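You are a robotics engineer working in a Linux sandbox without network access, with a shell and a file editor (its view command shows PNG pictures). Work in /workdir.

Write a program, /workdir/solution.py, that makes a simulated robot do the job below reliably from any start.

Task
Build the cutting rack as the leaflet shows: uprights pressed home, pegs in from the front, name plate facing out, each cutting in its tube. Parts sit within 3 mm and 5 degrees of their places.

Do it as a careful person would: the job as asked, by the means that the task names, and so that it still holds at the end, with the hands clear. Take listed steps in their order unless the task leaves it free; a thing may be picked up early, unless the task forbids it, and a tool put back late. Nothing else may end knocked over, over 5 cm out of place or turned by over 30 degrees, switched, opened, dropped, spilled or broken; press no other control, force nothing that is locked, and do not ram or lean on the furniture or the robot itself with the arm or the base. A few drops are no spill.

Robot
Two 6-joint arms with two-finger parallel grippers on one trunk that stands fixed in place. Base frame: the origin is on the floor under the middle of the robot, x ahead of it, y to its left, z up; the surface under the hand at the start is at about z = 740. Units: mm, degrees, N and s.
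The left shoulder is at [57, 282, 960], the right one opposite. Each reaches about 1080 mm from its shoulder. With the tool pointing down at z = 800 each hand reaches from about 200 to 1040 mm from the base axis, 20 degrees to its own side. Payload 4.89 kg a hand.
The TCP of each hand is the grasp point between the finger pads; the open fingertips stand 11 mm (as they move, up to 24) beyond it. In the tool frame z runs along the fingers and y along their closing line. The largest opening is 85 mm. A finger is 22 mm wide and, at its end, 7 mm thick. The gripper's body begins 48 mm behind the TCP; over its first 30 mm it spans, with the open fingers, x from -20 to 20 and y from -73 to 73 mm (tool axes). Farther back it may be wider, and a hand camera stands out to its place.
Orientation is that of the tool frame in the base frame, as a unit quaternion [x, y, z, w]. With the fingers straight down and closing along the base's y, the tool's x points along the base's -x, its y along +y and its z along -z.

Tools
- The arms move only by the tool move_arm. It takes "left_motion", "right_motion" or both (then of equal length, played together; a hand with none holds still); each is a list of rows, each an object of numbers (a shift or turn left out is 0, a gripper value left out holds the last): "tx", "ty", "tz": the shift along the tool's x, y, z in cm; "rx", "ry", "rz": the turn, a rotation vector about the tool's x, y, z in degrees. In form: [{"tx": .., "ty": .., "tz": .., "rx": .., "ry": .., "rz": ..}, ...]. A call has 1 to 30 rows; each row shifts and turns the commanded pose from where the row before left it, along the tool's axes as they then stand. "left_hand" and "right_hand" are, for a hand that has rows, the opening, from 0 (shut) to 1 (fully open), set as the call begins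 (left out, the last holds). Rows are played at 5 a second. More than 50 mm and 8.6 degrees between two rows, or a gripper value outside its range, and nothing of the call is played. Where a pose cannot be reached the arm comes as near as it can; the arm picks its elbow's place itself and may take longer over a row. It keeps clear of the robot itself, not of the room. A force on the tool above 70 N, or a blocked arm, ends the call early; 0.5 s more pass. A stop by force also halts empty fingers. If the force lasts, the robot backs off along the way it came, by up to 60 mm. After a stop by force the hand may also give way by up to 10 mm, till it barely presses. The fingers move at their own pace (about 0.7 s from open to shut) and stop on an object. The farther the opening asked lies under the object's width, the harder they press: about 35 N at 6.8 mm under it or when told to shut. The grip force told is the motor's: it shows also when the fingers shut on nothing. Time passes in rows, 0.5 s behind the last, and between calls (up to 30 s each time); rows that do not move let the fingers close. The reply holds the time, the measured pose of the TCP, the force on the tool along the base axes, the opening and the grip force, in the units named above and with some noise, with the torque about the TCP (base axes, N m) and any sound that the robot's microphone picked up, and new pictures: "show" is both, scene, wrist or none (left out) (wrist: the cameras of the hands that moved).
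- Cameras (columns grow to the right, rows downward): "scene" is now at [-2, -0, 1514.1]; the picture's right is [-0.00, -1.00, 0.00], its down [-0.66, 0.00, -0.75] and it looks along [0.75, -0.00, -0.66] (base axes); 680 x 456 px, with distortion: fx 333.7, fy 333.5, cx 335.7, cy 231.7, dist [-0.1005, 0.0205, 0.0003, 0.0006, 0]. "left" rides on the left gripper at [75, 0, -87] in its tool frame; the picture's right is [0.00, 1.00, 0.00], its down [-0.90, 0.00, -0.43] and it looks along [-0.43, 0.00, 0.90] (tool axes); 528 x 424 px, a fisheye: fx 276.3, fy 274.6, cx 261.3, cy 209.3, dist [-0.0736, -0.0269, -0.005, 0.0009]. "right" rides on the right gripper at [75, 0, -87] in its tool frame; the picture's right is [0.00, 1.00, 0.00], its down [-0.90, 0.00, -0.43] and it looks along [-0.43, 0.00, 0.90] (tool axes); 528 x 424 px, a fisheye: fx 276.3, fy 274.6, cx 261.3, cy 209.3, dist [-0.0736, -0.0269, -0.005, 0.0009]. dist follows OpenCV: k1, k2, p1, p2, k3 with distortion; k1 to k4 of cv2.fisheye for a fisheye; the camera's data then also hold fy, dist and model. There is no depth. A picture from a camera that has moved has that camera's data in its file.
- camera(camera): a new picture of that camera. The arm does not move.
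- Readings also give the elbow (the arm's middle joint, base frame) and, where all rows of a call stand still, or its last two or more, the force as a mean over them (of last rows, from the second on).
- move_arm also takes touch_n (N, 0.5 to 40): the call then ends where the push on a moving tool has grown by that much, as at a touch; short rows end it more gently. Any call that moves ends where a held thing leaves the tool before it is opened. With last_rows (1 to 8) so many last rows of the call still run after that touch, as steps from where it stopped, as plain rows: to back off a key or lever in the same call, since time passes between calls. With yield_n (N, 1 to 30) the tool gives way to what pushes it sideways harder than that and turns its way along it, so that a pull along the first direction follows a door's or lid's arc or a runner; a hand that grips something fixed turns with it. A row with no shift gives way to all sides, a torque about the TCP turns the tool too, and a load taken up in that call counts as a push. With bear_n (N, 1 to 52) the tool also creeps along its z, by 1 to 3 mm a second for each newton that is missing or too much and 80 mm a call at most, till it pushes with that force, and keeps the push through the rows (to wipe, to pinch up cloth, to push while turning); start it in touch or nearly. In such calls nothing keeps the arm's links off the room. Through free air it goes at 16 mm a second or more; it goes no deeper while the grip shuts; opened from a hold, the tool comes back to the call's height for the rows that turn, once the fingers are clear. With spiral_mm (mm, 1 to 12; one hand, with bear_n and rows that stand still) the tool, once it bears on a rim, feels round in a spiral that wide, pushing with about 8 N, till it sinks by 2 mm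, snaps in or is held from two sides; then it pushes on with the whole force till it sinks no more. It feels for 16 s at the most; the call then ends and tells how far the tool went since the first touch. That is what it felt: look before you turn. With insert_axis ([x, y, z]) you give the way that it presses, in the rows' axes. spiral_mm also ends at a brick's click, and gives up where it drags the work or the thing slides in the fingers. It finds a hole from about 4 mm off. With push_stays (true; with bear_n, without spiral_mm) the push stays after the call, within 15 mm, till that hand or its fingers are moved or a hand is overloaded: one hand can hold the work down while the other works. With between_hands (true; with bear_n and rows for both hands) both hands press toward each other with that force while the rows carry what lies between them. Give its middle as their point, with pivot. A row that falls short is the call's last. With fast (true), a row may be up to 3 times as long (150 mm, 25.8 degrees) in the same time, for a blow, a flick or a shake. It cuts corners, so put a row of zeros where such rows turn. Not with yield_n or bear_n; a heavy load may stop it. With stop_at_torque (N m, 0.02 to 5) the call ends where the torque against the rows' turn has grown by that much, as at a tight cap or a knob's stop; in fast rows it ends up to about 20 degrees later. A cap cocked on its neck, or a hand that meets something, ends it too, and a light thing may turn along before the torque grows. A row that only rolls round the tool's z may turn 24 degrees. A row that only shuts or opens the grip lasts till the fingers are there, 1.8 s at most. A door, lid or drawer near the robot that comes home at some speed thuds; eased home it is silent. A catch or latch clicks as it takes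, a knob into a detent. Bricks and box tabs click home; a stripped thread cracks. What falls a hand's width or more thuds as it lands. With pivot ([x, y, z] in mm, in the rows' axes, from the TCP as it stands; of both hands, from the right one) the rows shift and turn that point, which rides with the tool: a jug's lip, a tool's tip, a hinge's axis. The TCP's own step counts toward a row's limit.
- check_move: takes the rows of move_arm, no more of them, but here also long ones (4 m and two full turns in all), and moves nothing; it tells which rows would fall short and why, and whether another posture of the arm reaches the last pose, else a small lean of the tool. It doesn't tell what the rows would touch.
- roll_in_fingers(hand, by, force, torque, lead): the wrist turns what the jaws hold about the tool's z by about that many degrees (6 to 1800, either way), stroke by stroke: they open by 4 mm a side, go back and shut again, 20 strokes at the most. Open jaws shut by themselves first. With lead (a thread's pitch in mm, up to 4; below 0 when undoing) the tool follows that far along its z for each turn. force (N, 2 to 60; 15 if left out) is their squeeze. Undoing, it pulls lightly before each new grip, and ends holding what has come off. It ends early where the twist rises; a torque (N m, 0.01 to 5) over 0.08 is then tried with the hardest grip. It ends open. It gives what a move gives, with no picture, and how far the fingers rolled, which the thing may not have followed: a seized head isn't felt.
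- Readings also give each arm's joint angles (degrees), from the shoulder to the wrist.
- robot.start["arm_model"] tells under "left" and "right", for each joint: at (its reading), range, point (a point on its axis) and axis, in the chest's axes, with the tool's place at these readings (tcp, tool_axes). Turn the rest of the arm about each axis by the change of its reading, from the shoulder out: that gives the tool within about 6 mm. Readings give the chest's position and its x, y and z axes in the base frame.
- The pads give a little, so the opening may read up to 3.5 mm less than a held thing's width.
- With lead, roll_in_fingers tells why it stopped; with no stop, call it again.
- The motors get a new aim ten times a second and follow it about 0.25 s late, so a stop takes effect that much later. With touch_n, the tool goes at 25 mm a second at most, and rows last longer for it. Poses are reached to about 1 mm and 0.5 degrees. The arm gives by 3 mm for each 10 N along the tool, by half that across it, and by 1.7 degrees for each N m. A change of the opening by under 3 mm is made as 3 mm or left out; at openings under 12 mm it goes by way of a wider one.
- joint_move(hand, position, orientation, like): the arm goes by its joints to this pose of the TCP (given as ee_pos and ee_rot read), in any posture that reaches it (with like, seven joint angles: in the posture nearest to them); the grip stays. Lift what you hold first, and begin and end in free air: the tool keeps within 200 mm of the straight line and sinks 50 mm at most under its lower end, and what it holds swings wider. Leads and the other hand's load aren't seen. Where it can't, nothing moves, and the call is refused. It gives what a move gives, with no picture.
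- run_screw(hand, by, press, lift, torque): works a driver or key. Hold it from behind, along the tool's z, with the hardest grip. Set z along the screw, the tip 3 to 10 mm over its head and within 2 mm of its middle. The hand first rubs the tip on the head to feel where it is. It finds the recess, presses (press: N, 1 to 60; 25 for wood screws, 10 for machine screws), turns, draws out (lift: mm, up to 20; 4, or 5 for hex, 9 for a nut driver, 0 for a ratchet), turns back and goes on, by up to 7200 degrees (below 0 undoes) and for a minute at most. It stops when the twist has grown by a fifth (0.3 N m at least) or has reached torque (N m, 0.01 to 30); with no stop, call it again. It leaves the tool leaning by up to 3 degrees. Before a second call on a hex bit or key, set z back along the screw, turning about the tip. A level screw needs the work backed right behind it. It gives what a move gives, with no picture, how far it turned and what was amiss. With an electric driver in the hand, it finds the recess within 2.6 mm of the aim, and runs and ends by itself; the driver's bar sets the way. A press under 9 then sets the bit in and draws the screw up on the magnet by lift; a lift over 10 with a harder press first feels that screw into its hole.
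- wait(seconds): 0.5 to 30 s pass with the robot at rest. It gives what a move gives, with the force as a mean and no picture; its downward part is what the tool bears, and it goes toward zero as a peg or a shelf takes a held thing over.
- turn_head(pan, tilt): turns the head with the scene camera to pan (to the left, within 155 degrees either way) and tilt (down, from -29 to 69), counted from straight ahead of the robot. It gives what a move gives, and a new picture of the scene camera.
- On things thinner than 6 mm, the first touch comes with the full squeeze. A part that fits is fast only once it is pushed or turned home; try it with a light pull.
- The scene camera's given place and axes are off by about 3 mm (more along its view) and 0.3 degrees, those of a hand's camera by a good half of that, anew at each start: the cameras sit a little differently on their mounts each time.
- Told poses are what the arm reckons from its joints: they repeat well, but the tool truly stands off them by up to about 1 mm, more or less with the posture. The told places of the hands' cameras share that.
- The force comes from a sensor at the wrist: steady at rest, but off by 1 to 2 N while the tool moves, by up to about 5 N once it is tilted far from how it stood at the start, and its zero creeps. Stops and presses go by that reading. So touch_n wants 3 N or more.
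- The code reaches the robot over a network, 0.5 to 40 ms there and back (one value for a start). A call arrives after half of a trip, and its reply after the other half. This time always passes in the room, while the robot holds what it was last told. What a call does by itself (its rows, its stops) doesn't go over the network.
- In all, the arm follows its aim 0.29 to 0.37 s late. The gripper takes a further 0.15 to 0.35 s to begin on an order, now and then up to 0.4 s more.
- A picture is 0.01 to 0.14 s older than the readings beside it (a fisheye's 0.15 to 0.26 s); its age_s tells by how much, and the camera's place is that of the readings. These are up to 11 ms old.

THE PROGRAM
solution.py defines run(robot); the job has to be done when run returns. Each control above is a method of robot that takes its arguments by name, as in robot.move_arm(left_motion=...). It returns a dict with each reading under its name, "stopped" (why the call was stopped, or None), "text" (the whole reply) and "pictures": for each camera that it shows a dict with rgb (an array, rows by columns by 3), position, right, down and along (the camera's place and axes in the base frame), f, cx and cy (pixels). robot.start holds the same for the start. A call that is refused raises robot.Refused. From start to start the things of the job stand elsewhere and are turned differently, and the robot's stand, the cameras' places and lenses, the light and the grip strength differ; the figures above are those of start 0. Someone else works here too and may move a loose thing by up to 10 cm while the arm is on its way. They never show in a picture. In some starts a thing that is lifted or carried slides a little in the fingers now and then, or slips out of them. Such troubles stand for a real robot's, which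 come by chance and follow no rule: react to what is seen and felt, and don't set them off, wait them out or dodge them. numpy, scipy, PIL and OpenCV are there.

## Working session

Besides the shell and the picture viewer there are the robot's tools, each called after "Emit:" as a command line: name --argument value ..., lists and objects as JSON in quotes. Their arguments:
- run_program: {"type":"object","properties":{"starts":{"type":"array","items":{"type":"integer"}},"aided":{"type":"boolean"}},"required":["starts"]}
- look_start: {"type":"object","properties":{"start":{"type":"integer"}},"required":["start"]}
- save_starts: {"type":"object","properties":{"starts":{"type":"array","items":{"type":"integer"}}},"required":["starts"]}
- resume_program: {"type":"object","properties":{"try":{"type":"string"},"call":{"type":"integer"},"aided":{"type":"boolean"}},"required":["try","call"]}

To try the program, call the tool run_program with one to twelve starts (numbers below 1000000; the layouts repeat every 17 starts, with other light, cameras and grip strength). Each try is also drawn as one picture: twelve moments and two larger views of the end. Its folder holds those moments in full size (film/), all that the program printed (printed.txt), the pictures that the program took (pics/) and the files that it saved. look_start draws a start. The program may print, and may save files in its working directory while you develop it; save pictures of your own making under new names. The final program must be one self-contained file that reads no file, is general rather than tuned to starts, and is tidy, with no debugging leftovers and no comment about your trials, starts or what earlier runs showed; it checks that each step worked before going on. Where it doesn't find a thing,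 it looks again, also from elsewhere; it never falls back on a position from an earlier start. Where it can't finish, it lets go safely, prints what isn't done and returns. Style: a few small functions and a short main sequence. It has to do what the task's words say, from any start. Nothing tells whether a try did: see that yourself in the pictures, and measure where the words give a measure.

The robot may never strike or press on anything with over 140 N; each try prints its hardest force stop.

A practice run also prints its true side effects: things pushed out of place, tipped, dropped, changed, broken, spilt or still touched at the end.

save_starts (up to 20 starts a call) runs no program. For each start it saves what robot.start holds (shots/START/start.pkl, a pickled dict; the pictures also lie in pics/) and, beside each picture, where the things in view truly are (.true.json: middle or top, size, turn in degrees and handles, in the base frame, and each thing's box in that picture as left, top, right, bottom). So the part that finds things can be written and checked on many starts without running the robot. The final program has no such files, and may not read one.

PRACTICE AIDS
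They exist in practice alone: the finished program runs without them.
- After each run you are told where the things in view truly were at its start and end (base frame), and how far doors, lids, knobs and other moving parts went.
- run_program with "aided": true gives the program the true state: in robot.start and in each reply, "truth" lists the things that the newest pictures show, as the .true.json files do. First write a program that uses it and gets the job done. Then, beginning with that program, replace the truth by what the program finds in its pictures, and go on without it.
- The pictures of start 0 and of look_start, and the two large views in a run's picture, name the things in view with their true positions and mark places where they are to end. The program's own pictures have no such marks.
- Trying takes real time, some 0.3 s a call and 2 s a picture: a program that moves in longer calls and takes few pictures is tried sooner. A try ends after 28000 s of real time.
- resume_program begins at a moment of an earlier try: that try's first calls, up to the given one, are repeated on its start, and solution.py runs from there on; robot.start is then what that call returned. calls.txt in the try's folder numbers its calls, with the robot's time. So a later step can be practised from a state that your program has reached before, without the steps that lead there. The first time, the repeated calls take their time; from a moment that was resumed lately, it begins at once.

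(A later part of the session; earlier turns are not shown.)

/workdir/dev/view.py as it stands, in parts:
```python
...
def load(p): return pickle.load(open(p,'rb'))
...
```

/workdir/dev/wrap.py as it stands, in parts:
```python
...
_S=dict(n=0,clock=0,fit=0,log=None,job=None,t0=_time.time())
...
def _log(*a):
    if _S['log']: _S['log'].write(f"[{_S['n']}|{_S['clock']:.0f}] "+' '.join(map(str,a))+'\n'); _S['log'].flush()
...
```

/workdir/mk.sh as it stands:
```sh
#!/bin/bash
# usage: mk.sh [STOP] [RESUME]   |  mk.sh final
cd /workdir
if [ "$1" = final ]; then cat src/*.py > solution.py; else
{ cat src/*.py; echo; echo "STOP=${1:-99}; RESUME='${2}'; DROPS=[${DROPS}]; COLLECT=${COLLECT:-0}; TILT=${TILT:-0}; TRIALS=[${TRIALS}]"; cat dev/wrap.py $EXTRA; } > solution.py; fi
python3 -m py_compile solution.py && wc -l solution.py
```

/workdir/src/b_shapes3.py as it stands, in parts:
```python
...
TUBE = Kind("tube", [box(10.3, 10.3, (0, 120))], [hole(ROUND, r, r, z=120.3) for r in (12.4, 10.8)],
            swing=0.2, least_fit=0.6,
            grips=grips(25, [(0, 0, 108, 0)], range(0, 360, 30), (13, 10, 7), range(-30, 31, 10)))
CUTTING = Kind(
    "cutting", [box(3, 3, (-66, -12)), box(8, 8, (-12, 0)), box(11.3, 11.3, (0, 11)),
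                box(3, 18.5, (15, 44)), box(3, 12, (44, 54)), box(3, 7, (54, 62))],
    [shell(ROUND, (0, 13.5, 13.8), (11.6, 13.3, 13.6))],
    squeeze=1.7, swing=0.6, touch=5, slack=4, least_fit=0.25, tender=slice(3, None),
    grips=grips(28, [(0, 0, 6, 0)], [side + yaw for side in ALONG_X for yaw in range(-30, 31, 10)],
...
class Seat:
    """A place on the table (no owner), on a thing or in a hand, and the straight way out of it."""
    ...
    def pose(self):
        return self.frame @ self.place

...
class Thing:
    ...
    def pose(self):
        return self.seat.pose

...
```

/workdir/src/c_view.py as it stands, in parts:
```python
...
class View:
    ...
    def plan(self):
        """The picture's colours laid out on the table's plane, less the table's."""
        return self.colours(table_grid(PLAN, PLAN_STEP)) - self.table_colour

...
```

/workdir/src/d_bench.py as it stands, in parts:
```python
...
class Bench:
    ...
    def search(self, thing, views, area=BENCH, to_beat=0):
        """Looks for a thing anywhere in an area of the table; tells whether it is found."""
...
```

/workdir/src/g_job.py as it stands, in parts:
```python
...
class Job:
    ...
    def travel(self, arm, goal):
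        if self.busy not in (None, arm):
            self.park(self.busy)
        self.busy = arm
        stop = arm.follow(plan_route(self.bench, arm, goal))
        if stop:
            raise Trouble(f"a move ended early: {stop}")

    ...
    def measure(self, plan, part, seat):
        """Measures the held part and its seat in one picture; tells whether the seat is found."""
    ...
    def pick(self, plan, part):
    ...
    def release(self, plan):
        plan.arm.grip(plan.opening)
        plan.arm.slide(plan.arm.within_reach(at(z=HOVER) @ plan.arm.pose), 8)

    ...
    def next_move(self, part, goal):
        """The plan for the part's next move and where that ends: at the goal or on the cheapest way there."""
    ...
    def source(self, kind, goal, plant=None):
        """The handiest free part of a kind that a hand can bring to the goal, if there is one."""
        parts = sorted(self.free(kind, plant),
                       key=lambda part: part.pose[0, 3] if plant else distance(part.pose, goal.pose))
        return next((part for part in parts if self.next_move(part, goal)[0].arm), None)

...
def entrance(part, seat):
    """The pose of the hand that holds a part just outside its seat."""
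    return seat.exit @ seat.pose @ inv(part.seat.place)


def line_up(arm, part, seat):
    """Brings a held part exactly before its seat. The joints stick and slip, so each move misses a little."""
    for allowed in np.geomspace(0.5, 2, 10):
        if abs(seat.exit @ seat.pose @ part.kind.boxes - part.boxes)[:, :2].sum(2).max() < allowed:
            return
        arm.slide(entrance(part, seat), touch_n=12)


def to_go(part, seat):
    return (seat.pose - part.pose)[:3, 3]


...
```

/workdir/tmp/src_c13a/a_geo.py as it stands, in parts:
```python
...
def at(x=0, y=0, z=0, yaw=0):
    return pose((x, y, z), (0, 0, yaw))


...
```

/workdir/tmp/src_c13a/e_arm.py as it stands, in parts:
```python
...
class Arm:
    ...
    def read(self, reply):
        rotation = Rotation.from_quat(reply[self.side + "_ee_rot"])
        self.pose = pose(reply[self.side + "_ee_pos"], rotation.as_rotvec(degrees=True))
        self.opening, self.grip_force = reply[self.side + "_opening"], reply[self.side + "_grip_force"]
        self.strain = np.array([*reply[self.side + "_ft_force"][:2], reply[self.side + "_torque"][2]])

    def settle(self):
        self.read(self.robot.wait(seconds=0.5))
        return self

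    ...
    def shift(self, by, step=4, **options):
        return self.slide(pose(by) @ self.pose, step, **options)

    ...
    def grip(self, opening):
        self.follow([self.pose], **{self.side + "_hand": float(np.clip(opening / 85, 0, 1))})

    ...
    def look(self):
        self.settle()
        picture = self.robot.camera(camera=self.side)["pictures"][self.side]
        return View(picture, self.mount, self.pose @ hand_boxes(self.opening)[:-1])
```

```bash
cd /workdir && grep -A44 'PICK cutting inch plant \[876' runs/072_start300/log.txt | cut -c1-170; grep -A28 'PICK tube  \[ 782.7' runs/072_start302/log.txt | cut -c1-150; grep -B22 -A3 'TROUBLE in pick' runs/072_start302/log.txt | cut -c1-150 | grep -v fit
```

```text
[627|918] PICK cutting inch plant [876. 344. 815.] left cost 9.8 w 28 o 42 at [-1.9  5.3 27.3] z [0.1, -0.46, -0.88] yaw -78 spare 121
[630|929]   l grip 42.0 -> 41.9 0.1 F [0.3, -0.5, -1.1] 
[631|929]   SPIN grip42 cutting -0.2 tilt 0 off [1.1 1.2 0.5] 41.9 0.1
[633|930]   SPIN look cutting -0.2 tilt 0 off [1.1 1.2 0.5] 41.9 0.2
[633|930]   fit399 v633 cutting block sup 0.86 d 0.1 -0.5 0.0 / 0.00 0.00 -0.08  at 876.1 343.6 -7.84
[633|930]   fit400 v633 cutting sup 0.69 d 0.0 -0.1 0.0 / 0.07 0.02 -0.00
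[635|935]   l move touch_n=6 err [0.4 0.  0.4] 0.25yaw F [-0.1, -0.3, -0.8] T0.01 41.9 
[637|936]   SPIN look cutting -0.2 tilt 0 off [1.6 1.2 0.3] 41.9 0.2
[637|936]   fit401 v637 cutting block sup 0.80 d 0.3 0.5 0.0 / 0.00 0.00 -0.12  at 876.4 344.1 -7.96
[637|936]   fit402 v637 cutting sup 0.76 d 0.1 -0.2 0.2 / 0.03 0.19 -0.01
[639|939]   l grip 26.3 -> 26.4 0.2 F [0.2, -0.2, -0.7] 
[640|939]   SPIN grip26 cutting -0.0 tilt 0 off [ 1.6 -0.2  0.5] 26.4 0.2
[642|944]   l move touch_n=25 err [ 0.6  0.2 -0.5] 0.00yaw F [0.2, -0.5, -1.7] T0.01 26.4 
[644|945]   SPIN look cutting 0.1 tilt 0 off [1.1 0.6 0.1] 26.4 0.9
[644|945]   fit403 v644 cutting HELD sup 0.63 d 0.0 0.0 0.0 / -0.00 0.00 0.00
[644|945]   fit404 v644 cutting HELD sup 0.73 d -0.0 -0.6 -0.3 / 0.00 0.00 -0.01
[644|945]   fit405 v644 cutting HELD sup 0.81 d -0.0 -0.2 0.1 / -0.00 0.02 -0.00
[644|945] PLACE cutting [ 850.6 -140.5  867.6]
[648|954]   SPIN look cutting -0.0 tilt 1 off [1.4 1.6 0.6] 26.4 0.5
[648|954]   fit406 v648 cutting HELD sup 0.65 d 0.0 0.0 0.1 / 0.01 -0.01 0.00
[648|954]   fit407 v648 cutting HELD sup 0.65 d 0.0 0.0 0.4 / -0.00 0.06 0.00
[648|954]   fit408 v648 cutting HELD sup 0.65 d 0.0 0.0 0.0 / -0.00 0.06 0.00
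[648|954]   fit409 v648 base sup 0.71 d -1.6 -0.1 0.0 / 0.00 0.00 0.23  at 844.3 -63.0 0.36
[648|954]   fit410 v648 tube sup 1.00 d 0.0 0.1 -0.1 / -0.17 0.04 0.00
[649|955]   l move touch_n=12 err [ 0.3 -0.1 -0.2] -0.23yaw F [0.3, -0.1, -1.4] T0.00 26.4 
[650|962]   l move touch_n=5 err [0.4 0.8 0.2] 0.00yaw F [0.0, -0.4, 0.0] T0.02 26.4 
[652|963]   SPIN look cutting -8.0 tilt 0 off [-1.6  1.6  1.7] 26.4 1.2
[652|963]   fit411 v652 cutting HELD sup 0.48 d -0.0 -0.0 -0.0 / -0.00 0.00 -0.00
[652|963]   fit412 v652 cutting HELD sup 0.74 d -0.0 -0.2 -1.6 / -0.00 0.02 -0.00
[652|963]   fit413 v652 cutting HELD sup 0.71 d -0.0 -0.1 -0.1 / -0.00 0.03 -0.00
[652|963]   fit414 v652 base sup 0.82 d 0.1 0.4 0.0 / 0.00 0.00 -0.00  at 844.4 -62.5 0.36
[653|964]   l grip 42.0 -> 42.4 0.0 F [0.3, -0.2, -0.9] 
[654|964]   SPIN grip42 cutting -8.3 tilt 0 off [-0.7  1.   2.1] 42.4 0.0
[657|968]   SPIN look cutting -8.3 tilt 0 off [-0.7  1.   2.1] 42.4 0.0
[657|968]   fit415 v657 base sup 0.68 d 0.3 -0.2 0.0 / 0.00 0.00 -0.10  at 844.7 -62.8 0.26
[657|968]   fit416 v657 cutting sup 0.59 d -0.1 -0.2 0.1 / -0.03 -0.06 -0.00
[657|968] === STEP 15 cutting (resume call 657) real 1081
[657|968] PICK cutting pothos [ 830.7 -463.5  815. ] right cost 7.1 w 28 o 42 at [-1.4 -3.9 27.3] z [0.07, 0.35, -0.93] yaw 79 spare 145
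[660|980]   r grip 42.0 -> 42.4 0.0 F [-2.0, -1.5, 0.9] 
[661|980]   SPIN grip42 cutting 0.3 tilt 0 off [-0.4 -1.2  1.2] 42.4 0.0
[663|981]   SPIN look cutting 0.3 tilt 0 off [-0.4 -1.2  1.2] 42.4 0.0
[663|981]   fit417 v663 cutting block sup 0.77 d 1.3 0.7 0.0 / 0.00 0.00 0.08  at 891.3 -453.8 8.77
[663|981]   fit418 v663 cutting sup 0.56 d 0.0 0.1 0.0 / -0.03 -0.01 -0.00
[665|986]   r move touch_n=6 err [-0.5 -0.2 -0.1] -0.07yaw F [-2.1, -1.3, 1.2] T-0.08 42.4 
[667|987]   SPIN look cutting 0.2 tilt 0 off [ 0.6 -0.   0.9] 42.4 0.1
[490|692] PICK tube  [ 782.7 -268.9  748. ] right cost 2.5 w 25 o 39 at [ -0.    0.  122.1] z [0.0, 0.0, -1.0] yaw 1 spare 164
[492|696]   r grip 39.0 -> 38.9 0.0 F [0.4, 1.4, -0.4] 
[493|696]   SPIN grip39 tube 0.1 tilt 0 off [-0.3 -0.1 -0. ] 38.9 0.0
[495|696]   SPIN look tube 0.1 tilt 0 off [-0.3 -0.1 -0. ] 38.9 0.0
[495|696]   fit334 v495 tube holder sup 0.98 d 0.2 -0.5 0.0 / 0.00 0.00 0.08  at 827.8 -268.6 1.02
[495|696]   fit335 v495 tube sup 0.98 d 0.0 0.0 0.0 / -0.02 0.02 -0.00
[497|702]   r move touch_n=6 err [0.6 0.1 0.2] 0.35yaw F [0.5, 1.1, -0.1] T0.02 38.9 
[499|703]   SPIN look tube -0.0 tilt 0 off [-0.1  0.4  0. ] 38.9 0.1
[499|703]   fit336 v499 tube holder sup 0.99 d -0.1 0.0 0.0 / 0.00 0.00 -0.00  at 827.8 -268.6 1.02
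[499|703]   fit337 v499 tube sup 1.00 d -0.0 -0.0 -0.0 / -0.00 0.04 -0.00
[501|705]   r grip 17.0 -> 24.7 22.9 F [0.5, 1.2, 0.1] 
[502|705]   SPIN grip17 tube -0.0 tilt 0 off [-0.2  0.4  0. ] 24.7 22.9
[503|708]   r move touch_n=25 err [-0.1  0.1 -0.2] -0.00yaw F [0.7, 1.0, -1.3] T-0.01 24.7 
[505|709]   SPIN look tube 0.1 tilt 0 off [-0.2  0.5 -0.2] 24.7 22.5
[505|709]   fit338 v505 tube HELD sup 1.00 d -0.1 0.2 -0.0 / 0.02 0.03 -0.00
[505|709]   fit339 v505 tube HELD sup 1.00 d -0.0 0.2 -0.1 / 0.01 0.01 -0.00
[505|709]   fit340 v505 tube HELD sup 1.00 d -0.0 0.0 0.0 / 0.00 0.01 0.00
[505|709] PLACE tube [836.5 -69.5 747.4]
[508|714]   SPIN look tube 3.6 tilt 0 off [ 0.2 -0.2 -0.5] 24.7 22.3
[508|714]   fit341 v508 tube HELD sup 0.98 d -0.1 -0.2 -0.1 / -0.01 0.01 0.00
[508|714]   fit342 v508 tube HELD sup 0.98 d -0.0 -0.2 -0.2 / -0.01 -0.00 0.00
[508|714]   fit343 v508 tube HELD sup 0.96 d 0.0 -0.0 -0.0 / 0.00 -0.00 0.00
[508|714]   fit344 v508 base sup 0.78 d 0.1 -0.2 0.0 / 0.00 0.00 -0.06  at 835.1 8.4 -2.83
[508|714]   fit345 v508 green rail sup 0.83 d 0.1 -0.0 -0.0 / -0.07 0.00 0.02
[509|715]   r move touch_n=12 err [0.7 0.  0.1] 0.10yaw F [0.1, 1.1, -0.5] T0.03 24.7 
[510|716]   r move touch_n=12 err [-0.5  0.  -0.1] 0.10yaw F [0.7, 1.0, -0.7] T-0.01 24.7 
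[511|716]   r move touch_n=12 err [ 0.6 -0.2 -0.5] 0.10yaw F [0.4, 0.5, -0.4] T0.01 24.7 
[513|726]   r move touch_n=12 err [-0.3 -0.3  0.7] -0.00yaw F [0.3, 1.0, 1.1] T0.03 24.7 
[515|727]   SPIN look tube 3.6 tilt 0 off [0.5 0.1 0.1] 24.7 21.9
[726|1053]   r move touch_n=12 err [-0.5 -0.1  0.7] -0.07yaw F [0.9, 1.5, -0.3] T0.02 27.1 
[728|1060]   r move touch_n=5 err [ 0.8 -0.6  0.7] 0.00yaw F [0.9, 1.8, 0.4] T0.01 27.1 
[731|1063]   r grip 42.0 -> 42.0 0.1 F [0.7, 1.7, 0.2] 
[735|1066] === STEP 18 cutting (resume call 735) real 1229
[735|1066] PICK cutting inch plant [974.3 417.5 815. ] left cost 4.5 w 28 o 42 at [-0.5  2.7 27.4] z [0.14, -0.2, -0.97] yaw -56 spare 29
[738|1079]   l grip 42.0 -> 41.5 0.1 F [-1.4, -0.6, 1.9] 
[739|1079]   SPIN grip42 cutting -0.1 tilt 0 off [ 0.8 -0.   0.8] 41.5 0.1
[741|1080]   SPIN look cutting -0.1 tilt 0 off [ 0.8 -0.   0.8] 41.5 0.1
[743|1085]   l move touch_n=6 err [-0.8  0.6 -0.9] -0.20yaw F [-1.6, -0.4, 1.8] T0.07 41.5 
[745|1086]   SPIN look cutting -0.2 tilt 0 off [0.7 0.2 0.9] 41.5 0.1
[747|1088]   l grip 26.3 -> 26.9 0.0 F [-1.3, -0.5, 1.9] 
[748|1088]   SPIN grip26 cutting -0.2 tilt 0 off [0.1 0.9 1. ] 26.9 0.0
[755|1095] TROUBLE in pick : the cutting is not between the fingers
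[755|1095] RECOVER cutting
[756|1096]   l grip 42.0 -> 42.0 0.1 F [-1.6, -0.4, 1.9] 
[757|1096]   SPIN grip42 cutting -0.2 tilt 0 off [0.1 0.9 1. ] 42.0 0.1
[761|1102] RECOVERED cutting block 973.8 417.5 815.0 / -0.03 -0.02 24.13
[761|1102] PICK cutting inch plant [973.8 417.5 815. ] left cost 4.9 w 28 o 42 at [-0.5  2.7 27.4] z [0.14, -0.2, -0.97] yaw 124 spare 29
[763|1107]   l grip 42.0 -> 41.5 0.2 F [-1.3, -0.5, 1.9] 
[764|1107]   SPIN grip42 cutting -0.1 tilt 0 off [-0.  -1.3  1. ] 41.5 0.2
[766|1108]   SPIN look cutting -0.1 tilt 0 off [-0.  -1.3  1. ] 41.5 0.0
[768|1113]   l move touch_n=6 err [-0.5  0.6  0.8] -0.36yaw F [-1.2, -0.7, 1.7] T0.05 41.5 
[770|1114]   SPIN look cutting -0.1 tilt 0 off [-0.2 -1.   1. ] 41.5 0.0
[772|1116]   l grip 26.3 -> 26.9 0.2 F [-1.6, -0.5, 1.9] 
[773|1116]   SPIN grip26 cutting -0.1 tilt 0 off [0.2 0.3 1.1] 26.9 0.2
[780|1124] TROUBLE in pick : the cutting is not between the fingers
[780|1124] RECOVER cutting
[781|1125]   l grip 42.0 -> 41.5 0.0 F [-1.7, -0.6, 1.9] 
[782|1125]   SPIN grip42 cutting -0.1 tilt 0 off [0.2 0.3 1.1] 41.5 0.0
```

```bash
cd /workdir && ls dev | tr '\n' ' '; ls tmp/*.md tmp/*.txt 2>/dev/null; for r in $(ls runs | cut -c1-3 | uniq); do f=$(ls runs/${r}_*/solution.py | head -1); echo -n "$r:$(grep -o 'squeeze=[0-9.]*' $f | tr '\n' ' ')$(grep -c -i 'crush\|spoil\|bruis' $f) "; done; grep -l -i 'squeeze' dev/x*.py
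```

```text
base.py c1.py c2.py c3.py cl.py cl2.py cl3.py col.py cov.py dl.py e1.py e12a.py e12b.py e12c.py e12d.py e12e.py e2.py e3.py e4.py e5.py e6.py e7.py e_.py e_c9a.py e_c9b.py e_c9c.py e_c9d.py e_c9e.py ed.py ends.py exp1.py exp2.py exp3.py exp4.py exp5.py exp6.py exp7.py exp8.py exp9.py fit.py lib.py m1.py m2.py m3.py m4.py mklay.py rp.py seq.py sf.py sp.py spin.py sv.py t1.py t10.py t11.py t12.py t13.py t14.py t15.py t16.py t17.py t18.py t19.py t2.py t20.py t21.py t22.py t23.py t24.py t25.py t26.py t27.py t28.py t29.py t30.py t31.py t32.py t33.py t34.py t35.py t40.py t41.py t42.py t43.py t44.py t45.py t46.py t47.py t5.py t50.py t51.py t52.py t53.py t54.py t55.py t56.py t57.py t58.py t6.py t60.py t61.py t62.py t7.py t8.py t9.py thud.py v1.py view.py wrap.py x1.py x12a.py x12b.py x13.py tmp/cov1.txt
tmp/cov2.txt
tmp/cov3.txt
tmp/o1.txt
tmp/o2.txt
002:0 003:0 004:0 005:0 006:0 007:0 008:squeeze=3.5 0 009:squeeze=3.5 0 010:squeeze=3.5 0 011:squeeze=3.5 0 012:squeeze=3.5 0 013:squeeze=3.5 0 014:squeeze=3.5 0 015:squeeze=3.5 0 016:squeeze=3.5 0 017:0 018:0 019:0 020:0 021:0 022:0 023:0 024:0 025:0 026:0 027:0 028:0 029:0 030:0 031:0 032:0 033:0 034:0 035:0 036:0 037:0 038:0 039:0 040:0 041:0 042:0 043:0 044:0 045:0 046:0 047:0 048:0 049:0 050:0 051:0 052:0 053:squeeze=1.7 0 054:squeeze=1.7 0 055:squeeze=1.7 0 056:squeeze=1.7 0 057:squeeze=1.7 0 058:squeeze=1.7 0 059:squeeze=1.7 0 060:squeeze=1.7 0 061:squeeze=1.7 0 062:squeeze=1.7 0 063:squeeze=1.7 0 064:squeeze=1.7 0 065:squeeze=1.7 0 066:squeeze=1.7 0 067:squeeze=1.7 0 068:squeeze=1.7 0 069:squeeze=1.7 0 070:squeeze=1.7 0 071:squeeze=1.7 0 072:squeeze=1.7 0 ls: cannot access 'runs/002_*/solution.py': No such file or directory
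```

```bash
cd /workdir && for r in 016 017 018 019 020 022 024 030 040 045 050; do f=$(ls runs/${r}_*/solution.py | head -1); echo "$r: $(grep -i 'squeeze\|cork' $f | cut -c1-170 | head -5 | tr '\n' '|')"; done; head -c 900 dev/exp[5-9].py dev/x1.py
```

```text
016:     squeeze: float = 8      # how far under its width the fingers are told to close|    [shell(ROUND, (0, 13.9, 13.9), (11, 13.9, 13.9))], squeeze=3.5, swing=0.6, tender=slice(3, None),|        arm.grip(plan.width - part.kind.squeeze)|
017: 
018: 
019: 
020: 
022: 
024: 
030: 
040: 
045: 
050: 
==> dev/exp5.py <==

def _b(j):
    rng=np.random.default_rng(1)
    for part in j.bench.all(CUTTING):
        plan=plan_grip(j.bench,j.arms,part,part.seat,part.seat); arm=plan.arm
        if not arm: continue
        j.travel(arm,at(z=HOVER)@part.pose@plan.tool); arm.grip(42); j.shows(part,arm.look())
        arm.slide(part.pose@plan.tool,touch_n=6); j.shows(part,arm.look()); out=[]; last=None
        for ask in [26.7]*2+[26.5]*2+[26.3]*8+[26.2]*4+[26.1]*4+[26.0]*4+[25.9]*3+[25.8]*3+[25.7]*3:
            arm.slide(pose(rng.normal(size=3)*(.3,.3,.6))@part.pose@plan.tool)
            r=arm.follow([arm.pose],**{arm.side+'_hand':ask/85}); o=arm.opening
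            out.append((f'[{ask}]' if ask!=last else '')+f'{round((o-26)*10)}'+('*' if arm.grip_force>1.7 else '')+('!' if r else '')); last=ask
            gone=r and max(arm.settle().grip_force for _ in range(4))<.25
            arm.grip(42)
            if gon
==> dev/exp6.py <==

def _b(j):
    rng=np.random.default_rng(1); all_grips=list(CUTTING.grips)
    for rep,part in product(range(5),j.bench.all(CUTTING)):
        seat=part.seat; part.snags=()
        CUTTING.grips=all_grips if rep<2 else [(c+rng.uniform(0,60),w,t) for c,w,t in all_grips]
        plan=plan_grip(j.bench,j.arms,part,seat,seat); arm=plan.arm
        if not arm: continue
        home=min((Seat(seat.owner,p,(0,0,74)) for _,p,_ in CONTENTS[BLOCK]),key=lambda s:distance(s.pose,seat.pose))
        try:
            j.pick(plan,part)
            j.travel(arm,pose(j.base.pose[:3,3]+(-20,0,230),rotvec(at(yaw=rng.uniform(-25,25))@arm.pose)))
            j.place(plan,part,home)
        except Trouble as e:
            print(e)
            try: j.recover(plan,part,[seat,home])
            except Trouble as e: print(e); return
Job.build=_b

==> dev/exp7.py <==

def _b(j):
    rng=np.random.default_rng(int(abs(j.base.pose[0,3])*100))
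    for part in j.bench.all(CUTTING):
        plan=plan_grip(j.bench,j.arms,part,part.seat,part.seat); arm=plan.arm
        if not arm: continue
        j.travel(arm,at(z=HOVER)@part.pose@plan.tool); arm.grip(42); j.shows(part,arm.look())
        arm.slide(part.pose@plan.tool,touch_n=6); j.shows(part,arm.look())
        trials=list(product((26.4,26.3,26.2,26.1),(25.4,27.4),(35,42)))
        for k in rng.permutation(len(trials)):
            ask,z,op=trials[k]
            arm.grip(op)
            home=at(z=z-plan.tool[2,3])@part.pose@plan.tool
            arm.slide(pose(rng.normal(size=3)*(.2,.2,.2))@home)
            off=(inv(home)@arm.pose)[:3,3]
            r=arm.follow([arm.pose],**{arm.side+'_hand':ask/85}); o=arm.opening
            F=[arm.grip_force]+[arm.settle().grip_force for _ in range(3)]
            p=a
==> dev/exp8.py <==

def _b(j):
    for a in j.arms: a.robot=j.robot; a.settle()
    arm=j.busy=j.arms[1]; rail=j.bench.all(DARK_RAIL)[0]; origin=rail.seat
    rail.seat=goal=Seat(j.base, at(5, 0, 48.7), (0, 0, 90))
    j.recover(Plan(0,arm,None,52,66),rail,[origin,goal]); print(rail.seat is goal)
Job.build=_b

==> dev/exp9.py <==
def _build(j):
    global line_up
    b,t,ids,sp,fr=_Un(open('/workdir/runs/060_start244/f153.pkl','rb')).load()
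    j.bench,j.base=b,b.all(BASE)[0]; arm=j.arms[0]=j.busy=t.seat.owner
    plan=Plan(0,arm,inv(t.seat.place),52,66); seat=Seat(j.base,at(5,0,94),(0,0,45))
    keep,line_up=line_up,lambda *a:None
    st=arm.settle
    def once():
        del arm.settle; st(); now=arm.strain
        class F: strain=np.array([2.0,0.3,-0.085])
        return F
    arm.settle=once
    r=j.thread(plan,t,seat); print('thread',r); line_up=keep
    if r: t.seat=seat; j.release(plan)
    raise KeyboardInterrupt
Job.build=_build

==> dev/x1.py <==

def _exp(j):
    def g(arm,a,n=1):
        h=arm.side; out=[]
        r=j.robot.move_arm(**{h+'_motion':[{}],h+'_hand':a/85}); out.append((r[h+'_opening'],r[h+'_grip_force'])); arm.read(r)
        for _ in range(n):
            r=j.robot.wait(seconds=0.5); out.append((r[h+'_opening'],r[h+'_grip_force']))
        return ' '.join(f'{o}/{f}' for o,f in out)
    arm=j.arms[1]; s=''
    for a in np.arange(28,25.1,-0.2):
        g(arm,35,0); s+=f' {a:.1f}:'+g(arm,a,0).split('/')[0]
    _log('X air',s)
    t=j.done[-1]; T=at(*t.pose[:3,3])@at(0,0,108,90)@DOWN@at(z=10-fingertip(25))
    j.travel(arm,at(z=70)@T); arm.grip(35); arm.slide(T,touch_n=6)
    for a in np.arange(25.0,22.9,-0.2):
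        _log(f'X tube {a:.1f}',g(arm,a,2)); g(arm,32,0)
    arm.slide(at(z=70)@arm.pose,12)
    cs=sorted(j.bench.all(CUTTING),key=lambda t:(t.pose[1,3]>0,t.pose[0,3]))
    for c,arm,a in zip(cs,[j.arms[1]]*3+[
```

```bash
cd /workdir && cat > dev/exp13.py <<'E'

def _b(j):
    for a in j.arms: a.robot=j.robot; a.settle()
    rng=np.random.default_rng(1); tubes=[t for t in j.done if t.kind is TUBE]
    seat=Seat(tubes[4],at(z=120),(0,0,74)); part=j.source(CUTTING,seat,'inch plant'); plan,_=j.next_move(part,seat); arm=plan.arm
    def truth():
        arm.look(); c=seat.pose[:2,3]; t=min((t for t in _S['truth'] if 'cutting' in t['name']),key=lambda t:norm(t['centre'][:2]-c)); return t['yaw'],t['centre'][2],t['tilt']
    for k in range(8):
      d=2.3*np.array((np.cos(np.pi/4+k*np.pi/2+.3*(k//4)),np.sin(np.pi/4+k*np.pi/2+.3*(k//4)),0))
      for h in (-1,5,9,13):
        for _ in range(3):
            try: j.pick(plan,part); break
            except Trouble as e: j.release(plan); part.seat=seat
        j.travel(arm,entrance(part,seat)); j.measure(plan,part,seat); line_up(arm,part,seat); a=truth()
        r=arm.shift(to_go(part,seat)+d+30*Z,4); r=arm.shift(to_go(part,seat)+d+h*Z,2.5,touch_n=5); off=-to_go(part,seat); b=truth()
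        arm.grip(plan.opening); part.seat=seat; c=truth()
        _log('EXP',k,h,off,bool(r),'spin',b[0]-a[0],c[0]-a[0],'z',b[1],c[1],'tilt',b[2],c[2])
        j.release(plan)
    raise KeyboardInterrupt
Job.build=_b
E
grep '=== STEP 14' runs/072_start300/log.txt; EXTRA=dev/exp13.py ./mk.sh 99 /workdir/runs/072_start300/ck14.pkl
```

```text
[627|918] === STEP 14 cutting (resume call 627) real 1027
1599 solution.py
```

Emit:
resume_program --try "072_start300" --call 627 --aided true

```text
start 300: the program ran to its end; ended at 2072 s after 963 calls; force stops 0; side effects: none; picture: runs/073_start300/film.png
truly, at the start (base frame, mm): rack base middle [845.0, -63.0, 756.0], turned -90.0 degrees; locking peg middle [709.0, 277.0, 749.0], turned -89.0 degrees; locking peg middle [737.0, 368.0, 749.0], turned 2.0 degrees; dark rail middle [741.0, -50.0, 756.0], turned -90.0 degrees; green rail middle [1012.0, -62.0, 756.0], turned -92.0 degrees; rooting tube middle [737.0, 206.0, 808.0], turned -88.0 degrees; pothos cutting middle [832.0, -463.0, 812.0], turned -81.0 degrees; rooting tube middle [792.0, 208.0, 808.0], turned -88.0 degrees; inch plant cutting middle [936.0, 336.0, 812.0], turned -98.0 degrees; rooting tube middle [847.0, 209.0, 808.0], turned -88.0 degrees; coleus cutting middle [817.0, 353.0, 812.0], turned -98.0 degrees; rooting tube middle [731.0, -315.0, 808.0], turned -90.0 degrees; pothos cutting middle [951.0, -444.0, 812.0], turned -81.0 degrees; rooting tube middle [786.0, -315.0, 808.0], turned -90.0 degrees; inch plant cutting middle [877.0, 345.0, 812.0], turned -98.0 degrees; rooting tube middle [841.0, -316.0, 808.0], turned -90.0 degrees
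truly, at the end (base frame, mm): rack base middle [845.0, -63.0, 756.0], turned -90.0 degrees; locking peg middle [847.0, 112.0, 851.0], turned -90.0 degrees; locking peg middle [850.0, -238.0, 851.0], turned -89.0 degrees; dark rail middle [850.0, -63.0, 793.0], turned -90.0 degrees; green rail middle [850.0, -63.0, 838.0], turned -89.0 degrees; rooting tube middle [850.0, -37.0, 807.0], turned -89.0 degrees; pothos cutting middle [832.0, -463.0, 812.0], turned -81.0 degrees; rooting tube middle [850.0, 14.0, 807.0], turned -90.0 degrees; inch plant cutting middle [936.0, 336.0, 812.0], turned -98.0 degrees; rooting tube middle [849.0, 67.0, 807.0], turned -90.0 degrees; coleus cutting middle [851.0, -193.0, 864.0], turned -90.0 degrees; rooting tube middle [851.0, -193.0, 807.0], turned -89.0 degrees; pothos cutting middle [951.0, -444.0, 812.0], turned -81.0 degrees; rooting tube middle [851.0, -141.0, 807.0], turned -84.0 degrees; inch plant cutting middle [851.0, -141.0, 864.0], turned -102.0 degrees; rooting tube middle [850.0, -89.0, 807.0], turned -90.0 degrees
```

```bash
cd /workdir && grep 'EXP\|TROUBLE\|Error' runs/073*/log.txt | cut -d']' -f2-
```

```text
 EXP 0 -1 [ 2.1  0.9 -0.7] False spin -2.0 -3.0 z 865.0 864.0 tilt 1 0
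 EXP 0 5 [1.9 1.2 4.4] False spin 0.0 0.0 z 869.0 864.0 tilt 1 0
 EXP 0 9 [2.  2.4 9.4] False spin 0.0 -2.0 z 874.0 864.0 tilt 0 0
 EXP 0 13 [ 1.2  1.7 13.1] False spin 0.0 -1.0 z 878.0 864.0 tilt 0 0
 TROUBLE in pick : the cutting is not between the fingers
 TROUBLE in pick : the cutting is not between the fingers
 EXP 1 -1 [-1.7  1.3 -0.3] False spin 1.0 1.0 z 864.0 864.0 tilt 1 0
 EXP 1 5 [-1.3  2.2  5.2] False spin 0.0 -1.0 z 868.0 864.0 tilt 1 0
 EXP 1 9 [-1.6  1.2  9.5] False spin 0.0 -1.0 z 874.0 864.0 tilt 0 0
 EXP 1 13 [-2.   1.2 13.1] False spin 0.0 -1.0 z 878.0 864.0 tilt 0 0
 EXP 2 -1 [-1.7 -2.  -0.2] False spin 0.0 0.0 z 865.0 864.0 tilt 1 0
 EXP 2 5 [-1.4 -1.5  5. ] False spin 0.0 -1.0 z 869.0 864.0 tilt 0 0
 EXP 2 9 [-1.9 -2.   8.5] False spin 0.0 -1.0 z 873.0 864.0 tilt 0 0
 EXP 2 13 [-1.9 -2.5 12.9] False spin 0.0 0.0 z 877.0 864.0 tilt 1 0
 EXP 3 -1 [ 1.6 -1.6 -0.6] False spin 0.0 -1.0 z 864.0 864.0 tilt 1 0
 EXP 3 5 [ 1.5 -1.5  5.3] False spin 0.0 1.0 z 870.0 864.0 tilt 0 0
 EXP 3 9 [ 0.7 -2.1  8.6] False spin 0.0 2.0 z 873.0 864.0 tilt 1 0
 EXP 3 13 [ 2.2 -1.8 13.3] False spin 0.0 0.0 z 878.0 864.0 tilt 0 0
 EXP 4 -1 [ 1.   1.7 -0.1] False spin 0.0 0.0 z 864.0 864.0 tilt 0 0
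 EXP 4 5 [0.4 1.9 5.5] False spin -11.0 -11.0 z 864.0 864.0 tilt 0 0
 EXP 4 9 [0.7 2.1 9.4] False spin 0.0 1.0 z 874.0 864.0 tilt 0 0
 EXP 4 13 [ 1.5  1.8 12.9] False spin 0.0 1.0 z 878.0 864.0 tilt 0 0
 EXP 5 -1 [-2.8  1.8 -0.5] False spin 0.0 0.0 z 864.0 864.0 tilt 1 0
 EXP 5 5 [-2.1  0.7  5.9] False spin 0.0 -1.0 z 869.0 864.0 tilt 1 0
 EXP 5 9 [-2.5  1.3  8.8] False spin 0.0 2.0 z 873.0 864.0 tilt 0 0
 EXP 5 13 [-2.3  1.1 12.9] False spin 0.0 -3.0 z 877.0 864.0 tilt 0 0
 EXP 6 -1 [-1.4 -2.7 -0.2] False spin 0.0 0.0 z 865.0 864.0 tilt 1 0
 EXP 6 5 [-1.  -2.1  4.2] False spin 0.0 -3.0 z 869.0 864.0 tilt 1 0
 EXP 6 9 [-1.6 -1.8  9.1] False spin 0.0 5.0 z 873.0 864.0 tilt 1 0
 EXP 6 13 [-1.2 -2.3 12.5] False spin 0.0 3.0 z 877.0 864.0 tilt 0 0
 EXP 7 -1 [ 2.7 -1.2  0.6] False spin 5.0 5.0 z 864.0 864.0 tilt 1 0
 EXP 7 5 [ 2.  -1.2  5.6] False spin 0.0 -2.0 z 870.0 864.0 tilt 1 0
 EXP 7 9 [ 1.5 -1.4  9.5] False spin 0.0 0.0 z 873.0 864.0 tilt 1 0
 EXP 7 13 [ 1.6 -1.3 13. ] False spin 0.0 0.0 z 878.0 864.0 tilt 0 0
```

```bash
cd /workdir; python3 - <<'E'
import json
j=json.load(open('/workdir/shots/0/pics/000_scene.true.json'))
for k in j:
    if k!='things': print(k,str(j[k])[:1500])
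E
grep -c covered src/g_job.py
```

```text
time_s 0.0
2
```

```bash
cd /workdir && python3 - <<'E'
s=open('dev/exp13.py').read()
s=s.replace("""    for k in range(8):
      d=2.3*np.array((np.cos(np.pi/4+k*np.pi/2+.3*(k//4)),np.sin(np.pi/4+k*np.pi/2+.3*(k//4)),0))
      for h in (-1,5,9,13):""","""    for k,R in enumerate([1.2]*14+[2.3]*5+[3.3]*5+[4.3]*4):
      d=R*np.array((np.cos(k*2.4),np.sin(k*2.4),0))
      for h in (-1,11) if R<3 else (11,):""")
open('dev/exp13.py','w').write(s)
E
EXTRA=dev/exp13.py ./mk.sh 99 /workdir/runs/072_start300/ck14.pkl
```

```text
1599 solution.py
```

Emit:
resume_program --try "072_start300" --call 627 --aided true

```text
start 300: the program ran to its end; ended at 2596 s after 1404 calls; force stops 0; side effects: none; picture: runs/074_start300/film.png
truly, at the start (base frame, mm): rack base middle [845.0, -63.0, 756.0], turned -90.0 degrees; locking peg middle [709.0, 277.0, 749.0], turned -89.0 degrees; locking peg middle [737.0, 368.0, 749.0], turned 2.0 degrees; dark rail middle [741.0, -50.0, 756.0], turned -90.0 degrees; green rail middle [1012.0, -62.0, 756.0], turned -92.0 degrees; rooting tube middle [737.0, 206.0, 808.0], turned -88.0 degrees; pothos cutting middle [832.0, -463.0, 812.0], turned -81.0 degrees; rooting tube middle [792.0, 208.0, 808.0], turned -88.0 degrees; inch plant cutting middle [936.0, 336.0, 812.0], turned -98.0 degrees; rooting tube middle [847.0, 209.0, 808.0], turned -88.0 degrees; coleus cutting middle [817.0, 353.0, 812.0], turned -98.0 degrees; rooting tube middle [731.0, -315.0, 808.0], turned -90.0 degrees; pothos cutting middle [951.0, -444.0, 812.0], turned -81.0 degrees; rooting tube middle [786.0, -315.0, 808.0], turned -90.0 degrees; inch plant cutting middle [877.0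, 345.0, 812.0], turned -98.0 degrees; rooting tube middle [841.0, -316.0, 808.0], turned -90.0 degrees
truly, at the end (base frame, mm): rack base middle [845.0, -63.0, 756.0], turned -90.0 degrees; locking peg middle [847.0, 111.0, 851.0], turned -90.0 degrees; locking peg middle [850.0, -238.0, 851.0], turned -89.0 degrees; dark rail middle [850.0, -63.0, 793.0], turned -90.0 degrees; green rail middle [850.0, -63.0, 838.0], turned -89.0 degrees; rooting tube middle [850.0, -37.0, 807.0], turned -89.0 degrees; pothos cutting middle [832.0, -463.0, 812.0], turned -81.0 degrees; rooting tube middle [850.0, 14.0, 807.0], turned -90.0 degrees; inch plant cutting middle [936.0, 336.0, 812.0], turned -98.0 degrees; rooting tube middle [849.0, 67.0, 807.0], turned -90.0 degrees; coleus cutting middle [851.0, -193.0, 864.0], turned -90.0 degrees; rooting tube middle [851.0, -193.0, 807.0], turned -89.0 degrees; pothos cutting middle [951.0, -444.0, 812.0], turned -81.0 degrees; rooting tube middle [851.0, -141.0, 807.0], turned -88.0 degrees; inch plant cutting middle [851.0, -141.0, 864.0], turned -118.0 degrees; rooting tube middle [850.0, -89.0, 807.0], turned -90.0 degrees
```

```bash
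cd /workdir && grep 'EXP\|TROUBLE\|Error' runs/074*/log.txt | cut -d']' -f2- | sed 's/ EXP//; s/False//; s/  */ /g' | sort -k2,2n -k1,1n
```

```text
 0 -1 [ 1.6 -0.4 0.3] spin 0.0 -1.0 z 865.0 864.0 tilt 0 0
 1 -1 [-0.3 0.8 -0.7] spin 0.0 0.0 z 864.0 864.0 tilt 0 0
 2 -1 [ 0.1 0.3 -0.8] spin 0.0 0.0 z 864.0 864.0 tilt 0 0
 3 -1 [ 0.1 0.9 -0.5] spin 0.0 0.0 z 864.0 864.0 tilt 0 0
 4 -1 [-0.5 -0.3 -0.7] spin 0.0 0.0 z 864.0 864.0 tilt 0 0
 5 -1 [ 1. -0.1 -0.2] spin -1.0 0.0 z 864.0 864.0 tilt 0 0
 6 -1 [-0.4 1.1 -1.1] spin 0.0 0.0 z 864.0 864.0 tilt 0 0
 7 -1 [-0.8 -0.8 -0.4] spin 0.0 0.0 z 864.0 864.0 tilt 0 0
 8 -1 [ 0.7 0.6 -0.1] spin 0.0 0.0 z 864.0 864.0 tilt 0 0
 9 -1 [-0.8 0.6 -0.3] spin 0.0 0.0 z 864.0 864.0 tilt 0 0
 10 -1 [ 0.4 -1.2 -0.1] spin -1.0 -1.0 z 864.0 864.0 tilt 0 0
 11 -1 [0.8 1.5 0.1] spin 0.0 0.0 z 864.0 864.0 tilt 0 0
 12 -1 [-1.6 -0.7 -0.3] spin 0.0 0.0 z 864.0 864.0 tilt 0 0
 13 -1 [ 1.4 -1.4 -0.2] spin 0.0 0.0 z 864.0 864.0 tilt 0 0
 14 -1 [-1.7 1.9 7.6] True spin 0.0 -1.0 z 877.0 864.0 tilt 6 0
 15 -1 [ 0.7 -2.1 -1. ] spin -5.0 -5.0 z 864.0 864.0 tilt 0 0
 16 -1 [ 2.7 1.4 -0.3] spin 0.0 -1.0 z 864.0 864.0 tilt 1 0
 17 -1 [-2. 0.3 0.1] spin 0.0 1.0 z 864.0 864.0 tilt 1 0
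 18 -1 [ 2.6 -2.3 0.4] spin 0.0 0.0 z 865.0 864.0 tilt 2 0
 TROUBLE in pick : the cutting is not between the fingers
 TROUBLE in pick : the cutting is not between the fingers
 0 11 [ 1.1 0.6 11.6] spin 0.0 -4.0 z 877.0 864.0 tilt 0 0
 1 11 [-0.8 0.6 11.9] spin 0.0 3.0 z 876.0 864.0 tilt 0 0
 2 11 [-0. -0.6 11.6] spin 0.0 -4.0 z 875.0 864.0 tilt 0 0
 3 11 [ 0.5 0.9 11. ] spin 0.0 -1.0 z 876.0 864.0 tilt 0 0
 4 11 [-1.5 -0.1 11.2] spin 0.0 -2.0 z 874.0 864.0 tilt 0 0
 5 11 [ 1.1 -0.9 10.5] spin 0.0 -6.0 z 875.0 864.0 tilt 0 0
 6 11 [-1.2 1.4 11.4] spin 0.0 -5.0 z 876.0 864.0 tilt 1 0
 7 11 [-0.3 -1.7 10.8] spin 0.0 -2.0 z 874.0 864.0 tilt 0 0
 8 11 [ 1. 0.2 10.9] spin 0.0 -1.0 z 875.0 864.0 tilt 1 0
 9 11 [-0.9 1. 11.1] spin 0.0 3.0 z 875.0 864.0 tilt 0 0
 10 11 [ 0.8 -1.2 11.7] spin 0.0 -1.0 z 876.0 864.0 tilt 0 0
 11 11 [ 0.5 0.8 11.1] spin 0.0 -3.0 z 875.0 864.0 tilt 0 0
 12 11 [-1.2 -0.2 10.8] spin 0.0 6.0 z 875.0 864.0 tilt 0 0
 13 11 [ 1.3 -1. 11.5] spin 0.0 3.0 z 876.0 864.0 tilt 0 0
 14 11 [-1.2 2.2 10.2] spin 0.0 1.0 z 875.0 864.0 tilt 1 0
 15 11 [-0.3 -1.4 11.1] spin 0.0 1.0 z 875.0 864.0 tilt 0 0
 16 11 [ 1.6 1.5 11. ] spin 1.0 1.0 z 874.0 864.0 tilt 0 0
 17 11 [-2.5 0. 10.9] spin 0.0 8.0 z 875.0 864.0 tilt 0 0
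 18 11 [ 2.3 -1.7 11.1] spin 0.0 -2.0 z 876.0 864.0 tilt 0 0
 19 11 [ 0.4 3.3 11.2] spin -2.0 -6.0 z 875.0 864.0 tilt 5 0
 20 11 [-1.5 -3. 11.5] spin 0.0 -3.0 z 876.0 864.0 tilt 0 0
 21 11 [ 3.2 1.3 10.7] spin 0.0 -1.0 z 875.0 864.0 tilt 0 0
 22 11 [-2.7 1.8 11.2] spin 0.0 4.0 z 875.0 864.0 tilt 0 0
 23 11 [ 0.6 -3.7 11.3] spin 0.0 0.0 z 876.0 864.0 tilt 0 0
 24 11 [ 2.3 4.4 11.5] spin 0.0 -1.0 z 876.0 864.0 tilt 1 0
 25 11 [-3.8 -0.8 11. ] spin 1.0 -3.0 z 875.0 864.0 tilt 3 0
 26 11 [ 3.8 -1.7 10.9] spin 1.0 -1.0 z 875.0 864.0 tilt 4 0
 27 11 [-1.4 4.2 11.7] spin 0.0 0.0 z 875.0 864.0 tilt 2 0
```

```bash
cd /workdir/dev && cat > t63.py <<'E'
import glob,re,sys,numpy as np
np.set_printoptions(precision=1,suppress=True,sign='+')
R=[]
for f in sorted(glob.glob(f'/workdir/runs/{sys.argv[1]}*/log.txt')):
    for blk in open(f).read().split('PICK cutting')[1:]:
        s=re.findall(r'SPIN (\S+) \S+ (\S+) tilt (\S+) off \[(.*?)\] (\S+) (\S+)',blk)
        if len(s)<9 or 'TROUBLE' in blk: continue
        z=float(re.search(r'z \[\S+ \S+ (\S+)\]',blk)[1]); at=np.array(re.search(r'at \[(.*?)\]',blk)[1].split(),float); yaw=float(re.search(r'yaw (\S+)',blk)[1])
        pitch=np.degrees(np.arccos(-z))*np.sign(at[1]*yaw)
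        o=[np.array(x[3].split(),float) for x in s]; R.append([pitch,*o[2],*o[5],*o[7],float(s[8][1])])
for r in sorted(R): r=np.array(r); print(round(r[0]),r[1:4],r[4:7],r[7:10],'e',r[7:10]-r[4:7],r[10])
R=np.array(R); e=R[:,7:10]-R[:,4:7]; print(R.mean(0),e.mean(0),e.std(0))
E
python3 t63.py 072
```

```text
-28 [-0.1 +0.2 +1.3] [+0.8 +0.3 +0.7] [+0.3 +0.6 +1.1] e [-0.5 +0.3 +0.4] 0.1
-28 [+0.  +0.3 +1.2] [+1.1 -0.3 +0.5] [+0.6 +0.1 +1.5] e [-0.5 +0.4 +1. ] 0.1
-28 [+0.3 -0.  +1.1] [-0.1 -0.5 +0.2] [-1.1 +0.  +1.6] e [-1.  +0.5 +1.4] -0.0
-28 [+0.5 -0.5 +0.9] [+0.4 -0.4 -0.1] [+0.2 -1.6 +2.2] e [-0.2 -1.2 +2.3] -0.8
-28 [+0.6 +0.2 +0.9] [+1.3 -0.3 +0. ] [+0.3 +0.9 +1.4] e [-1.  +1.2 +1.4] -0.2
-28 [+0.6 +0.3 +0.8] [+1.3 +0.2 +1. ] [+1.2 -0.9 +0.5] e [-0.1 -1.1 -0.5] 0.4
-28 [+0.8 -0.5 +0.8] [+1.4 -1.2 +0.5] [+1.1 -1.1 +0.6] e [-0.3 +0.1 +0.1] 0.1
-28 [+0.9 +0.3 +0.7] [+1.7 -0.1 +0.5] [+0.5 -0.5 +1.3] e [-1.2 -0.4 +0.8] 2.0
-28 [+1.6 +1.2 +0.3] [+1.4 +1.6 +0.6] [-0.7 +1.  +2.1] e [-2.1 -0.6 +1.5] -8.3
-22 [-0.1 -0.1 +2. ] [-0.4 -0.  +1.8] [+0.1 -0.5 +1.2] e [+0.5 -0.5 -0.6] 0.0
-22 [+0.4 +0.2 +1. ] [+0.3 -0.5 +0.3] [+0.7 +0.2 +1.3] e [+0.4 +0.7 +1. ] -0.3
-22 [+0.6 -0.  +0.9] [+1.3 -0.2 +0.3] [+0.6 -0.6 +0.4] e [-0.7 -0.4 +0.1] -0.1
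-22 [+0.6 +0.1 +0.8] [+0.5 -0.6 +0.8] [-0.3 -0.  +2.4] e [-0.8 +0.6 +1.6] -1.2
-22 [+0.7 -0.7 +0.9] [+0.4 -0.6 +0.2] [+0.6 -1.1 +1.2] e [+0.2 -0.5 +1. ] -0.2
-14 [-0.3 -1.2 +0.9] [-0.7 -0.4 +0.6] [-0.2 -0.4 +1.9] e [+0.5 +0.  +1.3] -0.0
-14 [-0.2 -0.1 +1.1] [+0.2 -0.4 +0.2] [+0.6 -0.  +1.1] e [+0.4 +0.4 +0.9] -0.9
-14 [-0.  +0.3 +1.1] [+1.  +0.6 +0.4] [+0.8 +0.5 +1.3] e [-0.2 -0.1 +0.9] -0.5
-14 [+0.2 -0.6 +1. ] [+1.3 -0.4 -0.1] [-0.2 -0.4 +2. ] e [-1.5 +0.  +2.1] -0.4
-14 [+0.4 -1.4 +0.9] [-0.2 -0.3 +1. ] [-0.5 -0.5 +1.8] e [-0.3 -0.2 +0.8] -0.2
-14 [+0.4 -0.7 +1.9] [+0.2 -0.2 +1.2] [-0.2 -0.9 +0.7] e [-0.4 -0.7 -0.5] -0.5
-14 [+0.5 +0.5 +0.9] [+0.7 +0.7 +1. ] [+0.7 +0.8 +1.3] e [+0.  +0.1 +0.3] 0.7
-14 [+0.6 -0.3 +1.3] [-0.  +0.1 +0.6] [+0.3 +0.3 +1.4] e [+0.3 +0.2 +0.8] -0.4
-8 [-0.6 +0.1 +1. ] [-0.1 +0.3 +2.9] [+0.3 -1.2 +1.3] e [+0.4 -1.5 -1.6] -0.6
-8 [-0.2 +0.2 +1.1] [-0.3 -0.  +0.1] [+0.7 +0.1 +1.5] e [+1.  +0.1 +1.4] -0.2
-8 [+0.1 -0.6 +1. ] [+0.5 -0.2 +1. ] [-0.1 -0.5 +1.6] e [-0.6 -0.3 +0.6] 0.2
-8 [+0.3 -0.8 +1. ] [+0.2 -0.5 +0.6] [+0.1 -1.1 +2. ] e [-0.1 -0.6 +1.4] -0.2
-8 [+0.5 +0.8 +1. ] [+0.6 +0.2 +0.3] [+0.8 +1.2 +0.7] e [+0.2 +1.  +0.4] -0.2
-8 [+0.7 -1.1 +1. ] [-0.2 -0.4 +0.9] [+0.7 +0.1 +1.9] e [+0.9 +0.5 +1. ] -0.3
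-8 [+0.7 +0.3 +0.9] [+1.  +0.6 +0.9] [+1.1 -0.4 +1.2] e [+0.1 -1.  +0.3] 1.0
-8 [+1.  +0.3 +0.9] [+0.5 +0.4 -0.1] [+1.  +0.9 +0.8] e [+0.5 +0.5 +0.9] 0.7
-8 [+1.4 -0.4 +0.9] [+1.3 +0.5 +0.5] [+1.  +0.4 +1.4] e [-0.3 -0.1 +0.9] -0.3
0 [+0.3 -1.1 +1.1] [+0.5 -0.4 +1.1] [+0.6 +0.3 +1. ] e [+0.1 +0.7 -0.1] 0.4
0 [+0.5 -1.  +1.1] [+0.4 -0.4 +0.9] [-0.1 +0.4 +1.9] e [-0.5 +0.8 +1. ] -0.0
0 [+0.7 +0.3 +1. ] [+0.6 +0.5 +0.3] [-0.2 -0.6 +1.8] e [-0.8 -1.1 +1.5] -0.4
0 [+0.8 -0.5 +1. ] [-0.3 +0.  +1. ] [-0.6 -0.5 +1.6] e [-0.3 -0.5 +0.6] -0.1
8 [+0.2 -0.7 +1. ] [+0.3 -0.2 +0.7] [+0.2 -0.2 +1.8] e [-0.1 +0.  +1.1] 0.6
[-15.   +0.4  -0.2  +1.   +0.5  -0.1  +0.6  +0.3  -0.1  +1.4  -0.3] [-0.2 -0.1 +0.8] [+0.6 +0.6 +0.8]
```

```bash
cd /workdir && ./mk.sh final && awk 'length>120' solution.py | wc -l && cp solution.py tmp/solution_075.py && cp -r src tmp/src_c13b && grep -n "open(\|import os\|pickle" solution.py
```

```text
1447 solution.py
0
```

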